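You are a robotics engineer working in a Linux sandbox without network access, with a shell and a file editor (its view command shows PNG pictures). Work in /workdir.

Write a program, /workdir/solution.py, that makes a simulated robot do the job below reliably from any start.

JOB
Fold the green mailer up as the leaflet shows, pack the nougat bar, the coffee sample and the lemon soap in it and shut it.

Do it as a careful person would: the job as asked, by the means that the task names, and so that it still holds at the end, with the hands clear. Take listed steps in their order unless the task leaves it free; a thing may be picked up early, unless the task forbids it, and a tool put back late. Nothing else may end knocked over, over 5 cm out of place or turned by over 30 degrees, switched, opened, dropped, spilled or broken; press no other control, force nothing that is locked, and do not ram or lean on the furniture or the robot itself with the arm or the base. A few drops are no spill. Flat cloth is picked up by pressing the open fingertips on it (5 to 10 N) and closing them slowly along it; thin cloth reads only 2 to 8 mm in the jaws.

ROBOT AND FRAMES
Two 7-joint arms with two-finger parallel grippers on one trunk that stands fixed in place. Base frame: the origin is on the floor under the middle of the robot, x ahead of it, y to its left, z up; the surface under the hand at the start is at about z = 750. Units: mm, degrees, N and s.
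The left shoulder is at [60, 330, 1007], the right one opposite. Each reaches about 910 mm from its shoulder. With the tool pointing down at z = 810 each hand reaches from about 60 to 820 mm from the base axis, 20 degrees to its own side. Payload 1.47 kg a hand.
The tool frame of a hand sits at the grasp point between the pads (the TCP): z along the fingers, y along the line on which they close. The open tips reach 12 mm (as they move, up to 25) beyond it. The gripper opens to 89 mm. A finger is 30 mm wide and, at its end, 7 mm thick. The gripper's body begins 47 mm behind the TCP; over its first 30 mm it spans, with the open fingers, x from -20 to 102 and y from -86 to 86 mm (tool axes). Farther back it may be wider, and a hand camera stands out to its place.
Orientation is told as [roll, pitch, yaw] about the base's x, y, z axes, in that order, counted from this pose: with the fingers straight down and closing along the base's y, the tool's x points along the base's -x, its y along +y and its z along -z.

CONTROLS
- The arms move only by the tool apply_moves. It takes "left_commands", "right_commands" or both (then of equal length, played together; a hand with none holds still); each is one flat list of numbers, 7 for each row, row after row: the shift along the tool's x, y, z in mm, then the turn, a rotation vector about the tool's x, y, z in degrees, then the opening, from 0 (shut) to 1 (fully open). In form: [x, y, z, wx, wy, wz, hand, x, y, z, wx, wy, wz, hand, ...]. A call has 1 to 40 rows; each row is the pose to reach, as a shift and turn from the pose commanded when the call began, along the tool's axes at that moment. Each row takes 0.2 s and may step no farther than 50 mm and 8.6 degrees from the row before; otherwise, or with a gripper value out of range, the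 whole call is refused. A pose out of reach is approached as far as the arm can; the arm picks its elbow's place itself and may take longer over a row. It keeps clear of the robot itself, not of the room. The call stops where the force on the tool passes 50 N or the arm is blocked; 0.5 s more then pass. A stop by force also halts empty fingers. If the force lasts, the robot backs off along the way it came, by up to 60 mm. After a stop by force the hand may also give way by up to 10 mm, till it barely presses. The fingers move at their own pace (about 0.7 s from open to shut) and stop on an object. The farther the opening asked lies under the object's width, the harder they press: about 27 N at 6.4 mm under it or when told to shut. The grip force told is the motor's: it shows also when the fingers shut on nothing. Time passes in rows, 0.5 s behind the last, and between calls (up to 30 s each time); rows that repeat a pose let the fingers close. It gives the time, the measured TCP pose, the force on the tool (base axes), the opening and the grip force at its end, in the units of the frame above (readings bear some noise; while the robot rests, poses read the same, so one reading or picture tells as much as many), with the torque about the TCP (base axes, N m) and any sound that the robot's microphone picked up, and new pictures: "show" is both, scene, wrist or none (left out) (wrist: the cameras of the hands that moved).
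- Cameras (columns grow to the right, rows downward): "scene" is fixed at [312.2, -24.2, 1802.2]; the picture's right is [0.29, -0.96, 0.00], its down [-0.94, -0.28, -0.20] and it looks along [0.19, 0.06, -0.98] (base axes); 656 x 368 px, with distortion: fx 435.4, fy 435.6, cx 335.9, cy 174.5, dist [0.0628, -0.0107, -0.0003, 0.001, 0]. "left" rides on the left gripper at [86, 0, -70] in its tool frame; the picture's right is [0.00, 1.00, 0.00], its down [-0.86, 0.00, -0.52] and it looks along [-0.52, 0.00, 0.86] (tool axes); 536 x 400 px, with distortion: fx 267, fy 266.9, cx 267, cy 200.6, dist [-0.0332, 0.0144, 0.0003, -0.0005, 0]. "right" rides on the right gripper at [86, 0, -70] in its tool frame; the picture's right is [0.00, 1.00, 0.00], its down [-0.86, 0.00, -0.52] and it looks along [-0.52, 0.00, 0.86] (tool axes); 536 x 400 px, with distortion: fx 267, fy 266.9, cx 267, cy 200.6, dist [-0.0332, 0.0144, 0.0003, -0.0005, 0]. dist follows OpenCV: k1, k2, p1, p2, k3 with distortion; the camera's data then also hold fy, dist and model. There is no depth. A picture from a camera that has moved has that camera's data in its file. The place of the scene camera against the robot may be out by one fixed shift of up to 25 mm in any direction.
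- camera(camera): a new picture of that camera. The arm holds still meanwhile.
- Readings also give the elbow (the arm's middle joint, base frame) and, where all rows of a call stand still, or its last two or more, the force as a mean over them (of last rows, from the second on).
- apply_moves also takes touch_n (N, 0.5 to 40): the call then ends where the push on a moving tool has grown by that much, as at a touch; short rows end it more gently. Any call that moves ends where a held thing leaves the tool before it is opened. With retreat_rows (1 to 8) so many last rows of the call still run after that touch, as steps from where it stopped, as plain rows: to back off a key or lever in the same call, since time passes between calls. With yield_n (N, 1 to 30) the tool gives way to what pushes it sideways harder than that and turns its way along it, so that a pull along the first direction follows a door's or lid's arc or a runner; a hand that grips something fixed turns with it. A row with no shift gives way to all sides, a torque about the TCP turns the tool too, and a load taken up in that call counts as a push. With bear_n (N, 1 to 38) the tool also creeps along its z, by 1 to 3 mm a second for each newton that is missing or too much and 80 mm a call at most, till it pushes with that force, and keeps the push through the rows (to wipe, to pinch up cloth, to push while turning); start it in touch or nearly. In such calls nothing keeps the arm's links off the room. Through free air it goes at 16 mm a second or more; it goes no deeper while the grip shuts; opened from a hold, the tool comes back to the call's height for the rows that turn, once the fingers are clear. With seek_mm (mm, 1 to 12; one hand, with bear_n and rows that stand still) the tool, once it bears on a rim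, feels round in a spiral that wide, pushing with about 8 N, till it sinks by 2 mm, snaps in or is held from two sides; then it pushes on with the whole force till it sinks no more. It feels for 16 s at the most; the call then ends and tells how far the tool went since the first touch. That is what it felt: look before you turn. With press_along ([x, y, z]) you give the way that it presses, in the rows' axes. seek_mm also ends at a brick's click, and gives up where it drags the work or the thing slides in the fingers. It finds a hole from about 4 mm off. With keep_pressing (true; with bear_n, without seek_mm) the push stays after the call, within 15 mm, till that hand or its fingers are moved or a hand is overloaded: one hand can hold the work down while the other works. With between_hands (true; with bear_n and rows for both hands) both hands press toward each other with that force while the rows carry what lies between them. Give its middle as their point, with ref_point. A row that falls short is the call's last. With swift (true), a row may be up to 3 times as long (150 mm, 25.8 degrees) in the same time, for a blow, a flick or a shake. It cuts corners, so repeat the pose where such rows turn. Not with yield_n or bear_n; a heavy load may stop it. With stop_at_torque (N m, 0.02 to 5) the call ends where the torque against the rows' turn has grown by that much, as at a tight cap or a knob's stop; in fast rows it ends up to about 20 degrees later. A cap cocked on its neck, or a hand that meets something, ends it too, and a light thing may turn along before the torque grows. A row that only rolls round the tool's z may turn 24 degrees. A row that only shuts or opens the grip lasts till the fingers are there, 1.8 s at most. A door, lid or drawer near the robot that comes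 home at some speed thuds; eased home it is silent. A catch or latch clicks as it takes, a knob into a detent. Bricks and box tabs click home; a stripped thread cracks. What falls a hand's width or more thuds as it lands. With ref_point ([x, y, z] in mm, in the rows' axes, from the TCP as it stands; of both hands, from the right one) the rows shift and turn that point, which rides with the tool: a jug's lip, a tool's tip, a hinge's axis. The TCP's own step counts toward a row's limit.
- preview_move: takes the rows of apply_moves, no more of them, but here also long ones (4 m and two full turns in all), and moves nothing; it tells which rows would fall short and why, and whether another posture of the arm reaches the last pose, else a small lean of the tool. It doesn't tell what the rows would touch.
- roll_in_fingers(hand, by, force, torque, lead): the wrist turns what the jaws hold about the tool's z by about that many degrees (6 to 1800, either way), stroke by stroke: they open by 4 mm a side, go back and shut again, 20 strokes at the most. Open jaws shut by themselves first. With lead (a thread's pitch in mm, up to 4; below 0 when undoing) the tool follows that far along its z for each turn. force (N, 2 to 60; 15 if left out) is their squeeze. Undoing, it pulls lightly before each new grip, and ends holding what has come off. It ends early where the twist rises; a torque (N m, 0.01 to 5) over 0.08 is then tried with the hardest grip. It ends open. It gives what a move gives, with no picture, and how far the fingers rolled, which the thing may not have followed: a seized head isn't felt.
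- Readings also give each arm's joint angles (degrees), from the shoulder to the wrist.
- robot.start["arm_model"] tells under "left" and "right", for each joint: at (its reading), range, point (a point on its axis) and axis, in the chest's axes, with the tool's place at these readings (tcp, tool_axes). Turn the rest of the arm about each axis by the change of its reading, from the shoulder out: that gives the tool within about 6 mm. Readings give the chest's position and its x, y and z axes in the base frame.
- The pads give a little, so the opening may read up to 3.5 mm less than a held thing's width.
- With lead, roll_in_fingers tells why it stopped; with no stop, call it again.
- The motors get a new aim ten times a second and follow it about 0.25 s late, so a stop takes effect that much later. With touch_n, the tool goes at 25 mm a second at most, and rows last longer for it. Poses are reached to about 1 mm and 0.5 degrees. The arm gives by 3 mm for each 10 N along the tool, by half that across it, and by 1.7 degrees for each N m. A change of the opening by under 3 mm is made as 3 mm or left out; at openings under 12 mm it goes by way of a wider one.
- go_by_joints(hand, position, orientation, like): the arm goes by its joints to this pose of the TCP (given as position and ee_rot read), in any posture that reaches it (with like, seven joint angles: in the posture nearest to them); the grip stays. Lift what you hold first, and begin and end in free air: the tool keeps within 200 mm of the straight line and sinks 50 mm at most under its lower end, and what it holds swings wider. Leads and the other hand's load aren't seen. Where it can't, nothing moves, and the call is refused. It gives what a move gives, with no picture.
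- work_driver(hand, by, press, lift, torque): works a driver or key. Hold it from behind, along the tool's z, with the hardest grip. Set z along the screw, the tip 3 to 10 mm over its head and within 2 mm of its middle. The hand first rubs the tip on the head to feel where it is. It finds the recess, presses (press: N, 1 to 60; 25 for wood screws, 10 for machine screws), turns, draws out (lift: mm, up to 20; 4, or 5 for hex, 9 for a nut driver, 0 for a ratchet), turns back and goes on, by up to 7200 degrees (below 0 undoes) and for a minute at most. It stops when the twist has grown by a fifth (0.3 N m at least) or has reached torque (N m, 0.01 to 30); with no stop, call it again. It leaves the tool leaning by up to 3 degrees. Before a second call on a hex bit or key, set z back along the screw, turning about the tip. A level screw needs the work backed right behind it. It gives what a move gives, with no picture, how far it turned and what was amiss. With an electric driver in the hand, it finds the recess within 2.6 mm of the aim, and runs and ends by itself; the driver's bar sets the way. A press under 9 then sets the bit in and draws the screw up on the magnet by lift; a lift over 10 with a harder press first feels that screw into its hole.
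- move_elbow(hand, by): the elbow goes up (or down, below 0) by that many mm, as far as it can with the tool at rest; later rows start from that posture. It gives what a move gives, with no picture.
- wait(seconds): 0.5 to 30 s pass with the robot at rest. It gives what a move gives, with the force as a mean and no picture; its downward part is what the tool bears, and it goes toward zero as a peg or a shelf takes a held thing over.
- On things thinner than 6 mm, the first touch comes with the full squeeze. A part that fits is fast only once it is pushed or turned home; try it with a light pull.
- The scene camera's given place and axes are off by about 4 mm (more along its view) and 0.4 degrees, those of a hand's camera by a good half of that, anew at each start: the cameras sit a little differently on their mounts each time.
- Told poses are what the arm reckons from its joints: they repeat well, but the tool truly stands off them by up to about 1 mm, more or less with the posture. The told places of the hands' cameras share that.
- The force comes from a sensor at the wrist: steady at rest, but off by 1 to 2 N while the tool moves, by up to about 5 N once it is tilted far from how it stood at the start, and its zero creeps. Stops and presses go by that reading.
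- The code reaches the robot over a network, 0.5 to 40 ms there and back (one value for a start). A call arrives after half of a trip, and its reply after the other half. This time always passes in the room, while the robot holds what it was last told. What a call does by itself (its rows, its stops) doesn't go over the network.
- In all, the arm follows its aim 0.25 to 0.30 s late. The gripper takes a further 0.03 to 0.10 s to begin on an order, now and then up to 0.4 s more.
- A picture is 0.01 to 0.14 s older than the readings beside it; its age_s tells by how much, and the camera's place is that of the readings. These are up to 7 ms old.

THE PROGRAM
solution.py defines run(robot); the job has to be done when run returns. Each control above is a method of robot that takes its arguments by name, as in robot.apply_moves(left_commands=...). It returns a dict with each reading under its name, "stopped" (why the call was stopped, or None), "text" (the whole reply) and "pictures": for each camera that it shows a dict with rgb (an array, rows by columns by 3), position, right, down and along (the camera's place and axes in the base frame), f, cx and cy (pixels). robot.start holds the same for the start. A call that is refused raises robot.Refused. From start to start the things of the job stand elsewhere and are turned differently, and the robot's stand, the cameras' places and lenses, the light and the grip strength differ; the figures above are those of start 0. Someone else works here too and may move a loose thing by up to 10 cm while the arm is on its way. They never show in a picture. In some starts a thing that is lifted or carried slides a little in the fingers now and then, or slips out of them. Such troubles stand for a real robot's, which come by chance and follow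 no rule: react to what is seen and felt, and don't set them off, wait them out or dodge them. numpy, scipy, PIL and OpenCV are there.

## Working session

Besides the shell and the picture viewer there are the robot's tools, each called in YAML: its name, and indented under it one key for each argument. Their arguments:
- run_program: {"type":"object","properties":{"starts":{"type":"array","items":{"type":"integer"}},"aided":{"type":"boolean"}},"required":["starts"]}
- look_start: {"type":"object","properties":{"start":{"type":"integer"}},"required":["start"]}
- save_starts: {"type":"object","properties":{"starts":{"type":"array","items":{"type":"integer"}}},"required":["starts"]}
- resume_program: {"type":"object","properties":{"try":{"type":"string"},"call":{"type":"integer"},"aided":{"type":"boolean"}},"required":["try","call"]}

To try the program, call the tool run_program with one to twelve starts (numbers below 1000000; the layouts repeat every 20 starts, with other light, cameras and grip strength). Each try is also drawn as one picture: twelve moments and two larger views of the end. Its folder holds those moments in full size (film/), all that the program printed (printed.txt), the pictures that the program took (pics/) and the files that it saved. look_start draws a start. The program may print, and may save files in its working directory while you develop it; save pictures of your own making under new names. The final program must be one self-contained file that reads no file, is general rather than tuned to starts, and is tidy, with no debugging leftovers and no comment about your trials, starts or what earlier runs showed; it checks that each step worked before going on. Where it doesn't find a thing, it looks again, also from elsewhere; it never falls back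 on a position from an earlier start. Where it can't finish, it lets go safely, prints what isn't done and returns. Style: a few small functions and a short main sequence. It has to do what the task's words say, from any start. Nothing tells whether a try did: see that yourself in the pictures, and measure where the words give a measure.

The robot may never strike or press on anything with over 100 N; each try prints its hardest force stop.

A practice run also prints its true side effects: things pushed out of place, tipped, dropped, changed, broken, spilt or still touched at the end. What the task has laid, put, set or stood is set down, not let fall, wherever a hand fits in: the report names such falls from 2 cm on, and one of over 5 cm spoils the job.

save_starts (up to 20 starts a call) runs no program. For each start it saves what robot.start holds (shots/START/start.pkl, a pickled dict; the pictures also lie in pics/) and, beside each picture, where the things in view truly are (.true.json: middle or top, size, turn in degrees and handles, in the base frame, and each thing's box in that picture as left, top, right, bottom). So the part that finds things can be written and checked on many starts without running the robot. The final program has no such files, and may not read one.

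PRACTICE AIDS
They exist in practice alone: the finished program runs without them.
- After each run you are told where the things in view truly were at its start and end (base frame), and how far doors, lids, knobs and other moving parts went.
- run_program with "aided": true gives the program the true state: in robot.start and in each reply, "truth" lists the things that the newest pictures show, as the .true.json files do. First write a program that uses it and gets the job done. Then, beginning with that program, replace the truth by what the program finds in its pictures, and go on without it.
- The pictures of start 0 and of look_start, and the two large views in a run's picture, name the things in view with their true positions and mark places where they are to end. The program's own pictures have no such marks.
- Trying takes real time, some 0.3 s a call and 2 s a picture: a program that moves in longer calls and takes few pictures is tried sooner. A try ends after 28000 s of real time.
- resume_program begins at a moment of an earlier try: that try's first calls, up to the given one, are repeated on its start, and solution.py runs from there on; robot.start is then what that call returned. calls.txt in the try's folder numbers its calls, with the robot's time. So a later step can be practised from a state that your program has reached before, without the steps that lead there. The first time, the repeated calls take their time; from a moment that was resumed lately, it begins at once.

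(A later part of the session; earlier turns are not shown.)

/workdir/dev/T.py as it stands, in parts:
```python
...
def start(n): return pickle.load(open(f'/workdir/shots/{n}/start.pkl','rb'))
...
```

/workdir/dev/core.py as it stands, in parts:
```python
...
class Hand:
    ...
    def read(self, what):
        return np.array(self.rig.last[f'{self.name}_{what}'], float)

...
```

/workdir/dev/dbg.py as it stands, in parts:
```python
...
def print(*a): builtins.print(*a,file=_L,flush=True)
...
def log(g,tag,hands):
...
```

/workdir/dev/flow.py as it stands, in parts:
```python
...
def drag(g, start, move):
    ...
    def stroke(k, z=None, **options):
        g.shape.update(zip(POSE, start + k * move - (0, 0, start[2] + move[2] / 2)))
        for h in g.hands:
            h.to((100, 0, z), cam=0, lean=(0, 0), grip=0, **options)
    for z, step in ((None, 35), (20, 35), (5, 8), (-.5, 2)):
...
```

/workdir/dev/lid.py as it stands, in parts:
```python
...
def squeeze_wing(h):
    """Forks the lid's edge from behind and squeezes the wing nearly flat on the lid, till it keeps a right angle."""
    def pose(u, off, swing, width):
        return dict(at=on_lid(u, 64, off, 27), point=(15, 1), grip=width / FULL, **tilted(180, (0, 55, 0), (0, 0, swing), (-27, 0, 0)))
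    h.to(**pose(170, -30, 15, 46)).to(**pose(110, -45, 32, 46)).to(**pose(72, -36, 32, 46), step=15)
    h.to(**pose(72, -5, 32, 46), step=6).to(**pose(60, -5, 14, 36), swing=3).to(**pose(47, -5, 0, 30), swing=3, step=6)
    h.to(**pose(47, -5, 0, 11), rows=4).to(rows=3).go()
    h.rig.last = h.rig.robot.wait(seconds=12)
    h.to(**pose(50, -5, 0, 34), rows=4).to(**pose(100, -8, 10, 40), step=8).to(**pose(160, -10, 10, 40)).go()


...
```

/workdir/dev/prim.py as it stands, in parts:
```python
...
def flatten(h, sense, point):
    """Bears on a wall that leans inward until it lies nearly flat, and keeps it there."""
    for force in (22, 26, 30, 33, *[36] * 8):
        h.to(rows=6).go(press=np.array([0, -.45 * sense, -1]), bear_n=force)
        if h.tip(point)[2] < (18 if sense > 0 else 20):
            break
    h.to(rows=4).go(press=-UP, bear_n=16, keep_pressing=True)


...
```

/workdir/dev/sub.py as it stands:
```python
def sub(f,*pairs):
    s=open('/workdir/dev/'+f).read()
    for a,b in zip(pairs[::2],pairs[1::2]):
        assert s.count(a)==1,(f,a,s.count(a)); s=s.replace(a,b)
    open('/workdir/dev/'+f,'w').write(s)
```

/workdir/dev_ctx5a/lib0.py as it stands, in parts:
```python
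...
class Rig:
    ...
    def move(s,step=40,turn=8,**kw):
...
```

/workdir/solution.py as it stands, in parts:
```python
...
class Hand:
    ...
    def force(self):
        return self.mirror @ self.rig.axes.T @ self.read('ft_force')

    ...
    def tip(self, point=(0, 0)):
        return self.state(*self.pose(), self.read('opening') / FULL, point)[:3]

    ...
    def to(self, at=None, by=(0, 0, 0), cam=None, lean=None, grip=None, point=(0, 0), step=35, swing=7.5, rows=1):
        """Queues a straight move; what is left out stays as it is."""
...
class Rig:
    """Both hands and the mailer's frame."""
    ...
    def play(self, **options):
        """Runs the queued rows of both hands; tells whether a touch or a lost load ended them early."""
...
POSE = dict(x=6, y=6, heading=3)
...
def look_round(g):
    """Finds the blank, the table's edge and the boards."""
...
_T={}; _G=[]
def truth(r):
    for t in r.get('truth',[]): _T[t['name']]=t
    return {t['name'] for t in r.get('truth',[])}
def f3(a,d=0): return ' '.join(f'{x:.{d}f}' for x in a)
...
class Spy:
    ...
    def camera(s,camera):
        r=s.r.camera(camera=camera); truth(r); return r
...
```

```bash
cd /workdir; python3 - <<'E'
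import glob,re
for f in sorted(glob.glob('runs/078*/log.txt')+glob.glob('runs/079*/log.txt')+glob.glob('runs/080*/log.txt')):
    L=open(f).read().split('\n'); i=[k for k,l in enumerate(L) if l.startswith('raise_front')][0]; o=f[9:16]; fw=0
    for l in L[i+1:]:
        if not l.startswith('flatten'): break
        w=l.split(); m=re.search(r'fw=(\d+)',l); fw=m[1] if m else fw; b=re.search(r'BOX (\S+ \S+)',l)
        o+=f' | {w[4]} {w[5]} F{w[9]} {fw}'
    s=[re.search(r'f=\d+\((\d+)\) b=\d+\((\d+)',l) for l in L if l.startswith('SEE') and ' b=' in l][2:9]
    print(o,'B',b and b[1],'  walls',*[f'{m[1]}/{m[2]}' for m in s if m][2:5])
E
```

```text
start13 | -11.2 34.4 F17.6 143 | -7.5 29.8 F21.1 152 | -6.1 26.0 F14.5 159 B 4 10   walls 91/81 92/72 92/73
start15 | -13.0 36.8 F13.2 139 | -9.7 32.4 F20.9 148 | -6.2 25.3 F21.4 160 | -6.4 25.6 F16.5 160 B 6 8   walls 92/82 90/72 90/72
start2/ | -13.3 35.6 F15.1 138 | -10.1 31.8 F23.2 146 | -7.2 26.7 F20.4 156 | -6.9 26.0 F15.8 158 B -1 11   walls 89/82 92/72 92/72
start3/ | -10.6 35.5 F14.4 143 | -7.2 30.7 F18.1 152 | -5.5 27.0 F13.3 159 B 4 9   walls 91/82 92/72 92/72
start20 | -12.3 34.6 F12.5 140 | -9.5 30.9 F21.8 148 | -9.5 31.0 F15.7 148 B 6 11   walls 85/82 85/73 85/73
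start24 | -11.9 35.2 F14.2 140 | -8.2 31.1 F21.6 148 | -7.9 30.6 F15.4 150 B -5 11   walls 92/82 85/75 85/75
start25 | -11.3 36.0 F13.0 142 | -8.2 31.5 F19.1 151 | -6.3 27.8 F11.4 157 B 5 8   walls 92/82 92/73 92/73
start26 | -10.4 36.8 F14.2 142 | -6.9 32.1 F20.0 150 | -3.7 25.7 F29.2 161 | -3.7 26.4 F16.6 161 B -3 9   walls 83/82 87/72 87/72
start28 | -11.5 35.1 F12.6 141 | -8.6 31.2 F21.2 148 | -8.5 30.9 F16.1 148 B -5 11   walls 92/82 92/74 92/74
start29 | -10.9 36.2 F14.6 141 | -7.8 31.9 F22.0 149 | -4.5 25.2 F27.6 161 | -4.8 25.9 F15.5 161 B 6 10   walls 88/82 83/72 83/72
start21 | -12.4 35.1 F13.1 139 | -9.2 31.1 F21.6 148 | -9.2 31.1 F15.3 148 B -6 10   walls 92/82 92/73 92/73
start27 | -10.0 33.8 F14.0 142 | -7.0 29.4 F20.3 152 | -5.6 26.1 F12.5 158 B 5 12   walls 84/81 84/72 84/72
start30 | -12.3 36.1 F13.8 140 | -9.2 32.0 F21.4 148 | -5.6 25.5 F22.5 160 | -5.7 25.8 F15.4 160 B -6 10   walls 92/82 92/73 92/73
start31 | -9.9 35.3 F14.9 142 | -6.8 30.9 F21.2 150 | -5.1 27.8 F13.0 157 B 3 11   walls 92/82 81/72 81/72
start32 | -9.8 34.0 F15.3 142 | -7.0 29.7 F20.5 150 | -5.4 26.7 F11.6 156 B 6 11   walls 92/82 84/74 84/74
start33 | -10.7 34.5 F17.0 141 | -7.8 30.9 F24.0 149 | -7.7 30.8 F14.9 149 B 4 12   walls 83/82 92/73 92/73
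start34 | -11.3 34.3 F13.7 141 | -8.8 31.0 F21.3 148 | -8.6 30.7 F16.1 148 B -3 10   walls 83/82 85/72 85/72
start36 | -14.5 33.8 F11.9 141 | -11.7 30.6 F22.8 148 | -11.6 30.5 F15.2 148 B -5 9   walls 92/82 88/73 88/73
start37 | -11.0 35.4 F15.4 141 | -8.4 31.1 F22.1 149 | -7.1 29.8 F14.4 152 B 4 10   walls 85/82 87/71 87/71
start38 | -11.8 36.4 F13.6 140 | -8.6 32.2 F20.4 148 | -5.1 25.4 F26.7 161 | -5.6 26.3 F14.7 161 B 5 9   walls 92/82 92/72 92/72
start39 | -13.2 35.2 F11.3 138 | -10.5 31.2 F20.0 145 | -10.4 31.1 F15.4 145 B -6 12   walls 83/82 78/73 78/73
```

```bash
cd /workdir/dev; python3 - <<'E'
from sub import sub
sub('prim.py',"h.tip(point)[2] < (18 if sense > 0 else 20)","h.tip(point)[2] < 18")
E
cat > e20.py <<'E'

def drag2(g, start, move, U, grip, force, lean=0, pt=(0,0)):
    def stroke(k, z=None, **options):
        g.shape.update(zip(POSE, start + k * move - (0, 0, start[2] + move[2] / 2)))
        for h in g.hands:
            h.to((U, 0, z), cam=0, lean=(lean, 0), grip=grip, point=pt, **options)
    for z, step in ((None, 35), (20, 35), (5, 8), (-.5, 2)):
        stroke(-.35, z, step=step)
    n=0
    try:
        g.play()
        for h in g.hands:
            h.to(by=(0, 0, np.clip((h.force()[2] - force) / 2.5, -3, 3)))
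        for k in np.linspace(-.35, 1.35, 11)[1:]:
            stroke(k)
        n=int(g.play(touch_n=25))
    except Failed: n=10
    for h in g.hands:
        h.to((None, None, 12), step=6).to((130, 0, 40))
    g.play()
    return n
def run(robot):
    g=Rig(Spy(robot)); _G[:]=[g]; truth(g.last)
    look_round(g); home=np.array([g.shape[k] for k in POSE]); rng=np.random.default_rng(0)
    for rep in range(20):
      mv=rng.uniform(-1,1,3)*(25,25,14)
      for name,a in dict(A=(100,0,8),B=(122,0,8),C=(122,.15,8),D=(100,.15,8)).items():
        truth(g.robot.camera('scene')); m=_T['green mailer']; start=np.array([*m['centre'][:2],m['yaw']+90])
        goal=home+mv*(1 if name in'AC' else -1)*(-1)**(rep%3)
        n=drag2(g,start,goal-start,*a)
        for h in g.hands: h.to((170,30,270),cam=10)
        g.play(); g.robot.camera('left')
        m=_T['green mailer']; end=np.array([*m['centre'][:2],m['yaw']+90])
        print('RES',name,n,f3(goal-start),'->',f3(end-start))
E
cd ..; dev/M; cat dev/e20.py >> solution.py
```

```text
(no output)
```

run_program:
  starts: [21,28]
  aided: true

```text
start 21: the program ran to its end; ended at 1021 s after 495 calls; force stops 4, the hardest at 50 N; side effects: sample right was pushed out of place; picture: runs/082_start21/film.png
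truly, at the start (base frame, mm): green mailer middle [401.0, 0.0, 751.0], turned -90.0 degrees; nougat bar middle [548.0, 311.0, 767.0], turned -42.0 degrees; green mailer inside top [405.0, 0.0, 753.0], turned -90.0 degrees; coffee sample middle [522.0, -328.0, 767.0], turned -6.0 degrees; lemon soap middle [524.0, -236.0, 767.0], turned 3.0 degrees; green mailer right inner wall middle [401.0, -186.0, 751.0], turned to 0.0 degrees (shut 90.0, open 0.0); green mailer right wall top middle [401.0, -154.0, 751.0], turned to 0.0 degrees (shut 90.0, open 0.0); green mailer right outer wall middle [401.0, -122.0, 751.0], turned to -0.0 degrees (shut 90.0, open 0.0); right sample board middle [523.0, -283.0, 754.0], turned -2.0 degrees; green mailer right back ear middle [488.0, -116.0, 751.0], turned to 0.0 degrees (shut 90.0, open 0.0); green mailer left outer wall middle [401.0, 123.0, 751.0], turned to -0.0 degrees (shut 90.0, open 0.0); green mailer right front ear middle [314.0, -116.0, 751.0], turned to -0.0 degrees (shut 90.0, open 0.0); green mailer left wall top middle [402.0, 155.0, 751.0], turned to 0.0 degrees (shut 90.0, open 0.0); green mailer left front ear middle [315.0, 117.0, 751.0], turned to -0.0 degrees (shut 90.0, open 0.0); green mailer left inner wall middle [402.0, 187.0, 751.0], turned to 0.0 degrees (shut 90.0, open 0.0); green mailer left back ear middle [488.0, 116.0, 751.0], turned to 0.0 degrees (shut 90.0, open 0.0)
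truly, at the end (base frame, mm): green mailer middle [424.0, -28.0, 751.0], turned -103.0 degrees; nougat bar middle [557.0, 340.0, 767.0], turned -41.0 degrees; green mailer inside top [428.0, -29.0, 753.0], turned -103.0 degrees; coffee sample middle [556.0, -362.0, 767.0], turned -24.0 degrees; lemon soap middle [586.0, -277.0, 767.0], turned -14.0 degrees; green mailer right inner wall middle [383.0, -210.0, 752.0], turned to 0.0 degrees (shut 90.0, open 0.0); green mailer right wall top middle [390.0, -179.0, 752.0], turned to 0.8 degrees (shut 90.0, open 0.0); green mailer right outer wall middle [397.0, -147.0, 751.0], turned to -0.0 degrees (shut 90.0, open 0.0); green mailer left back ear middle [534.0, 66.0, 752.0], turned to 0.1 degrees (shut 90.0, open 0.0); green mailer left wall top middle [458.0, 123.0, 752.0], turned to 0.8 degrees (shut 90.0, open 0.0); green mailer left inner wall middle [465.0, 154.0, 752.0], turned to 0.0 degrees (shut 90.0, open 0.0); green mailer left outer wall middle [450.0, 92.0, 752.0], turned to 0.0 degrees (shut 90.0, open 0.0); green mailer right front ear middle [314.0, -122.0, 752.0], turned to 0.1 degrees (shut 90.0, open 0.0); green mailer right back ear middle [483.0, -160.0, 752.0], turned to 0.1 degrees (shut 90.0, open 0.0); green mailer left lid wing middle [618.0, 34.0, 752.0], turned to 0.3 degrees (shut 90.0, open 0.0); green mailer back wall middle [510.0, -47.0, 751.0], turned to -0.0 degrees (shut 90.0, open 0.0)
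truly, parts that move: green mailer right inner wall turns from 90 (shut) to 0 (open) degrees: 0 at the start, 0 to 0.2 on the way, 0 at the end; green mailer right wall top turns from 90 (shut) to 0 (open) degrees: 0 at the start, -0.1 to 1.2 on the way, 0.8 at the end; green mailer right outer wall turns from 90 (shut) to 0 (open) degrees: -0 at the start, -0 to -0 on the way, -0 at the end; green mailer right back ear turns from 90 (shut) to 0 (open) degrees: 0 at the start, 0 to 0.1 on the way, 0.1 at the end; green mailer left outer wall turns from 90 (shut) to 0 (open) degrees: -0 at the start, -0.1 to -0 on the way, 0 at the end; green mailer right front ear turns from 90 (shut) to 0 (open) degrees: -0 at the start, -0 to 0.1 on the way, 0.1 at the end; green mailer left wall top turns from 90 (shut) to 0 (open) degrees: 0 at the start, 0 to 1 on the way, 0.8 at the end; green mailer left front ear turns from 90 (shut) to 0 (open) degrees: -0 at the start, -0 to 0.1 on the way, 0.1 at the end

start 28: the program ran to its end; ended at 1013 s after 496 calls; force stops 1, the hardest at 50 N; side effects: none; picture: runs/082_start28/film.png
truly, at the start (base frame, mm): green mailer middle [415.0, 31.0, 751.0], turned -76.0 degrees; nougat bar middle [558.0, 364.0, 767.0], turned 176.0 degrees; green mailer inside top [419.0, 32.0, 753.0], turned -76.0 degrees; coffee sample middle [626.0, -290.0, 767.0], turned 152.0 degrees; lemon soap middle [589.0, -374.0, 767.0], turned 161.0 degrees; green mailer right inner wall middle [460.0, -150.0, 751.0], turned to 0.0 degrees (shut 90.0, open 0.0); green mailer right wall top middle [453.0, -119.0, 751.0], turned to 0.0 degrees (shut 90.0, open 0.0); right sample board middle [608.0, -331.0, 754.0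], turned 156.0 degrees; green mailer left outer wall middle [386.0, 150.0, 751.0], turned to -0.0 degrees (shut 90.0, open 0.0); green mailer right outer wall middle [445.0, -88.0, 751.0], turned to -0.0 degrees (shut 90.0, open 0.0); green mailer left wall top middle [378.0, 181.0, 751.0], turned to 0.0 degrees (shut 90.0, open 0.0); green mailer left front ear middle [303.0, 123.0, 751.0], turned to -0.0 degrees (shut 90.0, open 0.0); green mailer right front ear middle [359.0, -103.0, 751.0], turned to -0.0 degrees (shut 90.0, open 0.0); green mailer left inner wall middle [370.0, 212.0, 751.0], turned to 0.0 degrees (shut 90.0, open 0.0); green mailer left back ear middle [471.0, 165.0, 751.0], turned to 0.0 degrees (shut 90.0, open 0.0); green mailer front wall middle [330.0, 10.0, 751.0], turned to 0.0 degrees (shut 90.0, open 0.0)
truly, at the end (base frame, mm): green mailer middle [435.0, 5.0, 752.0], turned -87.0 degrees; nougat bar middle [558.0, 366.0, 767.0], turned 176.0 degrees; green mailer inside top [439.0, 5.0, 753.0], turned -87.0 degrees; coffee sample middle [626.0, -290.0, 767.0], turned 152.0 degrees; lemon soap middle [589.0, -374.0, 767.0], turned 161.0 degrees; green mailer left back ear middle [515.0, 125.0, 752.0], turned to 0.0 degrees (shut 90.0, open 0.0); green mailer right wall top middle [443.0, -150.0, 752.0], turned to 0.8 degrees (shut 90.0, open 0.0); green mailer right inner wall middle [445.0, -182.0, 752.0], turned to -0.0 degrees (shut 90.0, open 0.0); green mailer right front ear middle [355.0, -116.0, 752.0], turned to 0.1 degrees (shut 90.0, open 0.0); green mailer left lid wing middle [605.0, 118.0, 752.0], turned to 0.1 degrees (shut 90.0, open 0.0); green mailer right outer wall middle [442.0, -117.0, 752.0], turned to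 0.0 degrees (shut 90.0, open 0.0); green mailer left outer wall middle [428.0, 127.0, 752.0], turned to -0.0 degrees (shut 90.0, open 0.0); green mailer left wall top middle [426.0, 159.0, 752.0], turned to 0.7 degrees (shut 90.0, open 0.0); green mailer back wall middle [523.0, 10.0, 752.0], turned to -0.0 degrees (shut 90.0, open 0.0); green mailer left inner wall middle [425.0, 191.0, 752.0], turned to -0.0 degrees (shut 90.0, open 0.0); green mailer lid middle [609.0, 14.0, 752.0], turned to 0.0 degrees (shut 90.0, open 0.0)
truly, parts that move: green mailer right inner wall turns from 90 (shut) to 0 (open) degrees: 0 at the start, 0 to 0 on the way, -0 at the end; green mailer right wall top turns from 90 (shut) to 0 (open) degrees: 0 at the start, 0 to 1.1 on the way, 0.8 at the end; green mailer left outer wall turns from 90 (shut) to 0 (open) degrees: -0 at the start, -0.1 to -0 on the way, -0 at the end; green mailer right outer wall turns from 90 (shut) to 0 (open) degrees: -0 at the start, -0 to -0 on the way, 0 at the end; green mailer left wall top turns from 90 (shut) to 0 (open) degrees: 0 at the start, 0 to 0.9 on the way, 0.7 at the end; green mailer left front ear turns from 90 (shut) to 0 (open) degrees: -0 at the start, -0 to 0.1 on the way, 0 at the end; green mailer right front ear turns from 90 (shut) to 0 (open) degrees: -0 at the start, -0.1 to 0.1 on the way, 0.1 at the end; green mailer left inner wall turns from 90 (shut) to 0 (open) degrees: 0 at the start, 0 to 0 on the way, -0 at the end
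```

```bash
cd /workdir; python3 - <<'E'
import glob,re,collections,numpy as np
for f in sorted(glob.glob('runs/082*/log.txt')):
    c=collections.defaultdict(list); r=collections.defaultdict(list)
    for l in open(f):
        if l.startswith('RES'):
            w=l.split(); c[w[1]].append(int(w[2])); a=np.array(w[3:6],float); b=np.array(w[7:10],float)
            if w[2]=='0': r[w[1]].append([a[:2]@b[:2],a[:2]@a[:2],a[2]*b[2],a[2]**2])
    for k in c: s=np.sum(r[k],0); print(f[5:16],k,c[k],'gain %.2f %.2f'%(s[0]/s[1],s[2]/s[3]))
E
grep -h "STOP\|touch" runs/082*/log.txt | cut -c1-150
```

```text
082_start21 A [1, 1, 0, 1, 1, 0, 0, 0, 1, 0, 0, 0, 1, 0, 0, 1, 1, 0, 0, 0] gain 1.19 1.06
082_start21 B [0, 1, 0, 0, 0, 0, 0, 0, 0, 0, 0, 0, 0, 0, 0, 0, 0, 1, 0, 1] gain 1.37 1.26
082_start21 C [0, 0, 0, 0, 0, 0, 0, 0, 0, 0, 0, 0, 0, 0, 0, 0, 0, 0, 0, 0] gain 1.31 1.17
082_start21 D [1, 1, 1, 1, 1, 1, 0, 0, 0, 0, 0, 0, 0, 0, 0, 0, 0, 1, 1, 1] gain 1.08 0.84
082_start28 A [1, 0, 1, 1, 0, 1, 0, 0, 0, 1, 1, 1, 1, 1, 0, 1, 1, 0, 1, 0] gain 1.15 1.02
082_start28 B [0, 0, 0, 0, 0, 0, 0, 0, 0, 0, 1, 0, 0, 1, 0, 0, 0, 1, 0, 0] gain 1.34 1.24
082_start28 C [0, 0, 0, 0, 0, 0, 0, 0, 0, 0, 0, 0, 0, 0, 0, 1, 0, 0, 0, 0] gain 1.28 1.16
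082_start28 D [0, 0, 0, 0, 0, 0, 0, 1, 0, 0, 1, 0, 0, 0, 1, 0, 0, 1, 1, 0] gain 1.11 0.88
drag2           36s |l 109.5 -40.5 2.9 F -0.3 0.3 0.0 op0.0/22 |r 81.1 18.9 2.9 F 0.2 -0.5 0.1 op0.0/22 | BOX -10 -12 1 y9 t0 !!STOP:row 5 (left hand)
drag2           69s |l 50.4 37.9 3.1 F 0.6 0.6 1.7 |r 120.3 -64.7 3.0 F -0.2 0.5 0.1 | BOX 27 -11 1 y-26 t0 touch 
drag2           78s |l 105.4 -60.1 2.8 F 0.4 0.8 0.9 op0.0/23 |r 91.3 -33.6 2.7 F 0.4 0.4 0.4 op0.0/22 | BOX -5 -35 1 y-2 t0 !!STOP:row 4 (right hand)
drag2           90s |l 104.3 26.4 2.7 F -0.0 -0.2 0.6 op0.0/24 |r 132.4 -7.6 2.4 F -0.6 -0.6 3.4 op0.0/22 | BOX 11 7 1 y-5 t0 touch 
drag2           120s |l 88.6 11.9 3.1 F -0.0 0.1 1.4 |r 106.9 -0.6 2.9 F -1.0 -0.2 0.9 | BOX 15 14 1 y-11 t0 touch 
drag2           162s |l 132.0 7.3 3.0 F -0.6 0.3 0.4 |r 66.1 17.2 2.8 F -0.4 -0.4 0.0 | BOX -22 14 1 y3 t0 touch 
drag2           172s |l 64.8 -50.5 2.7 F 1.2 -0.8 5.0 op0.0/22 |r 124.9 16.7 2.8 F -0.6 -1.1 1.1 op0.0/22 | BOX 25 -14 1 y9 t0 touch 
drag2           218s |l 99.2 7.9 3.1 F 0.5 -0.2 2.6 |r 99.6 2.1 2.8 F -0.6 -0.6 1.2 | BOX 13 26 1 y-15 t0 touch 
drag2           230s |l 84.5 -2.6 2.5 F 0.7 0.4 1.1 op0.0/23 |r 114.6 18.2 2.7 F 0.1 -0.8 0.5 op0.0/22 | BOX 9 12 1 y8 t0 touch 
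drag2           270s |l 166.6 8.0 2.7 F 0.1 -0.7 6.1 |r 25.8 -39.1 2.9 F -0.1 -2.5 3.0 | BOX -58 -12 1 y-14 t0 touch 
drag2           315s |l 174.2 -78.1 2.8 F 0.0 -1.3 4.2 |r 20.1 -51.8 3.2 F 0.2 -0.5 0.9 | BOX -62 -52 1 y7 t0 touch 
drag2           432s |l 107.5 -3.0 2.9 F 0.1 -0.1 1.9 op0.0/22 |r 92.1 -10.9 2.6 F 0.1 -0.0 1.2 op0.0/22 | BOX -6 2 1 y7 t0 !!STOP:row 11 (left hand):
drag2           632s |l 93.9 3.8 2.6 F -0.0 0.1 0.9 op0.0/22 |r 103.5 -4.6 2.6 F -0.3 -0.7 1.0 op0.0/22 | BOX 3 0 1 y4 t0 touch 
drag2           771s |l 101.5 -1.5 2.7 F -0.4 -0.2 0.3 op0.0/22 |r 97.3 -0.6 2.7 F 0.2 -0.8 2.5 op0.0/22 | BOX -2 3 1 y5 t0 !!STOP:row 11 (left hand):
drag2           794s |l 201.9 -38.0 2.9 F -0.5 -0.1 0.0 |r 28.2 -113.1 2.9 F -0.2 0.0 0.9 | BOX -68 -58 1 y-17 t0 !!STOP:row 2 (left hand): the held t
drag2           824s |l 162.2 -60.8 2.7 F 0.8 -0.9 4.7 op0.0/22 |r 36.9 -45.9 2.7 F 0.4 -0.8 1.2 op0.0/22 | BOX -49 -40 1 y-2 t0 touch 
drag2           888s |l 150.2 30.6 2.5 F -0.9 0.8 2.5 op0.0/22 |r 75.6 -61.9 2.7 F 0.6 0.3 1.0 op0.0/22 | BOX -29 -7 1 y-18 t0 touch 
drag2           916s |l 105.8 3.2 2.8 F -1.1 -0.7 4.1 |r 94.9 -5.0 2.7 F 1.0 0.5 1.9 | BOX -10 -2 1 y-16 t0 touch 
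drag2           961s |l 78.0 -5.6 3.0 F 0.6 -1.3 3.2 |r 122.2 -12.6 3.0 F 0.3 -0.2 1.8 | BOX 13 -7 1 y-3 t0 touch 
drag2           987s |l 123.3 -2.9 2.4 F 0.0 0.0 3.0 op0.0/22 |r 120.6 3.1 2.8 F -0.1 0.6 0.1 op0.0/23 | BOX 5 3 1 y-1 t0 touch 
drag2           1017s |l 102.6 -19.1 2.9 F -0.9 0.5 1.8 |r 93.7 1.3 3.0 F 0.6 0.4 0.0 | BOX 2 -5 1 y13 t0 touch 
drag2           37s |l 107.3 -21.2 2.7 F 0.1 -0.2 1.4 op0.0/22 |r 88.8 11.5 3.1 F -0.6 -0.2 0.5 op0.0/22 | BOX -6 -7 1 y17 t0 touch 
drag2           146s |l 117.4 -77.1 2.7 F 0.6 -1.0 3.0 op0.0/22 |r 71.9 -25.1 2.9 F -0.1 -0.8 2.3 op0.0/22 | BOX -18 -41 1 y33 t0 touch 
drag2           193s |l 52.1 -40.6 2.3 F 0.2 -0.6 2.1 op0.0/22 |r 143.1 10.0 3.1 F -1.0 -0.2 0.1 op0.0/21 | BOX 37 -10 1 y18 t0 touch 
drag2           310s |l 68.9 22.4 2.1 F -0.0 -0.1 1.4 op0.0/22 |r 129.1 32.2 2.9 F -1.3 -1.7 5.3 op0.0/22 | BOX 22 31 1 y20 t0 touch 
drag2           454s |l 84.7 25.0 2.5 F -0.0 0.3 1.5 |r 112.8 13.2 2.8 F -0.8 -2.0 7.5 | BOX 13 34 1 y8 t0 touch 
drag2           518s |l 106.0 -0.3 2.1 F -0.2 0.2 1.5 op0.0/22 |r 84.3 -63.5 2.7 F 0.4 -0.8 4.4 op0.0/22 | BOX -10 -27 1 y-2 t0 touch 
drag2           539s |l 85.1 -74.4 2.3 F -0.8 -0.2 2.1 |r 153.5 -115.7 3.1 F -1.1 0.2 1.0 | BOX 27 -74 1 y7 t0 !!STOP:row 3 (right hand): the held thi
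drag2           567s |l 72.5 24.1 2.0 F -0.7 -0.1 1.4 op0.0/22 |r 118.3 -34.5 2.7 F -0.3 -0.7 4.8 op0.0/22 | BOX 17 -2 1 y3 t0 touch 
drag2           577s |l 118.2 -42.9 2.2 F -0.1 0.6 1.5 op0.0/22 |r 119.6 10.4 2.8 F -0.1 0.2 1.6 op0.0/22 | BOX 0 -12 1 y19 t0 touch 
drag2           598s |l 91.4 -100.0 2.7 F -0.1 0.6 1.1 |r 63.0 24.3 3.1 F -1.0 -0.5 1.1 | BOX -10 -30 1 y47 t0 touch 
drag2           608s |l 92.3 -76.7 2.6 F -0.2 0.4 1.7 op0.0/22 |r 84.5 15.9 2.8 F -0.1 -0.5 1.7 op0.0/22 | BOX -2 -26 1 y40 t0 !!STOP:row 4 (left hand
drag2           651s |l 87.4 8.2 2.7 F 1.7 -1.3 8.5 op0.0/22 |r 108.4 -11.9 3.1 F -1.6 -0.1 0.9 op0.0/22 | BOX 9 -0 1 y15 t0 touch 
drag2           673s |l 55.7 -15.8 2.4 F -0.1 0.8 1.3 |r 162.6 -120.2 3.2 F -1.0 0.2 0.2 | BOX 39 -54 2 y-4 t0 !!STOP:row 3 (right hand): the held thi
drag2           702s |l 58.7 14.2 2.2 F 2.5 -0.4 7.1 op0.0/22 |r 131.1 -41.4 2.5 F -2.1 1.1 4.9 op0.0/22 | BOX 29 -10 1 y1 t0 touch 
drag2           711s |l 80.9 12.2 2.2 F -0.6 0.5 1.2 op0.0/22 |r 162.4 16.3 2.7 F -1.5 -0.2 3.1 op0.0/22 | BOX 31 12 1 y11 t0 touch 
drag2           772s |l 69.4 24.1 2.5 F 1.1 -0.6 7.9 |r 129.1 -2.2 3.2 F -1.8 -0.4 0.3 | BOX 24 12 1 y7 t0 touch 
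drag2           782s |l 107.3 -4.1 2.2 F -0.9 0.3 1.9 op0.0/22 |r 94.2 -15.4 3.0 F -0.4 -0.2 0.7 op0.0/23 | BOX -7 -7 1 y12 t0 touch 
drag2           805s |l 157.4 -20.9 2.4 F -1.7 1.2 3.6 |r 83.9 -53.3 3.0 F -0.2 0.5 3.7 | BOX -30 -34 1 y5 t0 touch 
drag2           825s |l 143.4 -68.9 2.1 F 0.3 0.2 4.1 op0.0/22 |r 52.3 -38.9 2.9 F -0.4 -0.0 0.7 op0.0/22 | BOX -38 -43 1 y16 t0 touch 
drag2           887s |l 185.1 2.1 2.4 F -0.5 0.6 1.3 op0.0/22 |r 30.2 -112.3 2.8 F -1.4 0.1 1.0 op0.0/22 | BOX -60 -41 1 y-4 t0 touch 
drag2           908s |l 141.0 34.1 2.3 F -0.3 -0.6 2.9 |r 36.9 -58.4 3.2 F -0.2 0.3 0.6 | BOX -44 -10 1 y-11 t0 touch 
drag2           919s |l 119.6 11.8 2.4 F -2.3 -0.1 3.4 op0.0/22 |r 76.0 3.1 2.9 F -0.8 -0.6 0.3 op0.0/22 | BOX -17 8 1 y9 t0 touch 
drag2           950s |l 28.5 -16.6 2.6 F -0.8 1.1 0.3 |r 168.5 -32.8 3.2 F -1.5 0.1 -0.2 | BOX 52 -19 1 y10 t0 touch 
```

```bash
cd /workdir/dev; python3 - <<'E'
from sub import sub
sub('flow.py',"h.to((100, 0, z), cam=0, lean=(0, 0), grip=0, **options)","h.to((122, 0, z), cam=0, lean=(0, 0), grip=.15, **options)",
"stroke(-.35, z, step=step)","stroke(-.2, z, step=step)","np.linspace(-.35, 1.35, 11)[1:]","np.linspace(-.2, 1.2, 11)[1:]")
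E
cd ..; ls v | head -40
```

```text
5:- Leaflet: 1 flat,2 front+back up,3 ears in,4 outer walls up,5 inner down (tabs),6 wings+tuck bent,7 lid shut (wings and tuck inside)
6:- Layout yaw mostly -125..-56, layout 15 is +20. Leaflet = leaning board right behind lid. Boards 130x180x8 left (nougat) and right (coffee, soap).
7-- tip beyond TCP by opening mm: 0:24.5 8:25 18:25.2 31:24.8 44:23.8 58:21.6 71:18.4 80:15.7 89:12
8-- gripper (tool z from TCP, closed): pad plate 6.5 thick last 12 mm, 12.5 thick to z=-14, knuckle 16 at z=-20, flare to 52 at z=-38, body y+-54 x+-25..37 z -42..-150; camera x75..110 z-65..-100; box x-55 z-85..-120; linkage y +-72 (half) +-86 (open)
9-- left yaw range about -20..330, right -330..20 (joint 7)
10-- touch stop on one hand makes BOTH hands give way; bear_n from the air overshoots (touch first); deadband ~1mm
11-- table/card mu ~0.3, finger/table ~0.6. Only the INNER pad face catches a flat edge (outer face rides up). front crease k~20 Nmm/deg, elastic >12 deg
12-- friction lift: soft contact pops over the card if N>~9 or overshoot; mu~0.65. Works: light load, N~4 (bear_n+press_along), finger A (x-side, yaw bias 6) lifts 30mm, roll 14, lean 25, yaw 18 -> finger B is ramp (run 014, side flap)
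--
--
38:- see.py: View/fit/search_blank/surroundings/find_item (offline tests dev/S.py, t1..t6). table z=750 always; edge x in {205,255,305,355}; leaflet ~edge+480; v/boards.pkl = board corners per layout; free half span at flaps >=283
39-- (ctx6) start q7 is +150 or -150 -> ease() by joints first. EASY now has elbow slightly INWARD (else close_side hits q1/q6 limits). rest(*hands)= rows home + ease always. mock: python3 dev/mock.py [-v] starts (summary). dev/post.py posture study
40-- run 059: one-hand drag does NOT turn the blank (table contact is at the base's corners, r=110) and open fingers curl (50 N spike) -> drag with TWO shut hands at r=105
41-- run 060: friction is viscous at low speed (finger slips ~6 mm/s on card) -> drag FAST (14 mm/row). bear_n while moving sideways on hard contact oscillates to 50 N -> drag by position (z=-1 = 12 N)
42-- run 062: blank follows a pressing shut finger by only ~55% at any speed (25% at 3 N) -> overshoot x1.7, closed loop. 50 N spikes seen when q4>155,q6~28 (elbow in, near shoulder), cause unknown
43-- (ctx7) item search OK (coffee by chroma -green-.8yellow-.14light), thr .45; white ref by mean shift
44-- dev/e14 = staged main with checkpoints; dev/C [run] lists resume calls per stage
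--
48:- (ctx8) leaflet foot at edge+455..495 -> blank x<=edge+150. cabinet may stand 190 behind robot: keep elbow x>-115 (home x=440). ear exit at |v|=27 (else hooks the other ear -> 64 deg -> outer wall self-locks)
49-- sources in dev/ are now CLEAN (no logs); dev/dbg.py patches in the logging; old/ has the logged versions
50-- room is fixed relative to the table (cabinet 548 behind its edge, wall on the right); only the stand moves
51-- (ctx9) run 072: starts 1, 11 SHUT. 7: back-ear exit pulled front ear to 62 -> outer wall self-locked (ear angles are NOT visible). 13: wrist needs >=90 (my model) from the other arm's base
52-- run 074: 7, 17 SHUT; 13: near hand met own base in lock_side (96 N!) -> slide tray out to x~430 by its front wall after raise_walls; 15: friction lift needs N=6.5 (20/20), N=4 marginal. items slip (scripted) in first 2 s of carry
a.png
b.png
boards.pkl
fit0.pkl
lay.pkl
mean.npy
s0.png
sc0.png
sc12.png
sc18.png
sc6.png
t1.py
t2.py
tints.pkl
```

```bash
cd /workdir; sed -i 's/wait(seconds=12)/wait(seconds=4)/' dev/lid.py; dev/F; N=12 VEL=999 python3 dev/mock.py 1 13 15 2>&1 | cut -c1-200 | tail -8; dev/M
```

```text
 144 lock_side:592<lock r {'arms': 45, 'margin': 3}
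== 13 calls 241 at 394 215 24 [370 191]r [400 59]l [400 79] [400 79] [400 79] [400 79]
== 15 calls 249 at 402 -49 111 [360 -29]l [435 51]r [400 -1] [400 -1] [400 -1] [400 -1]
fold_tuck: the tuck flap was not in the fingers
fold_tuck: the tuck flap was not in the fingers
fold_tuck: the tuck flap was not in the fingers
fold_tuck: the tuck flap was not in the fingers
The job is not done: the tuck flap was not in the fingers
```

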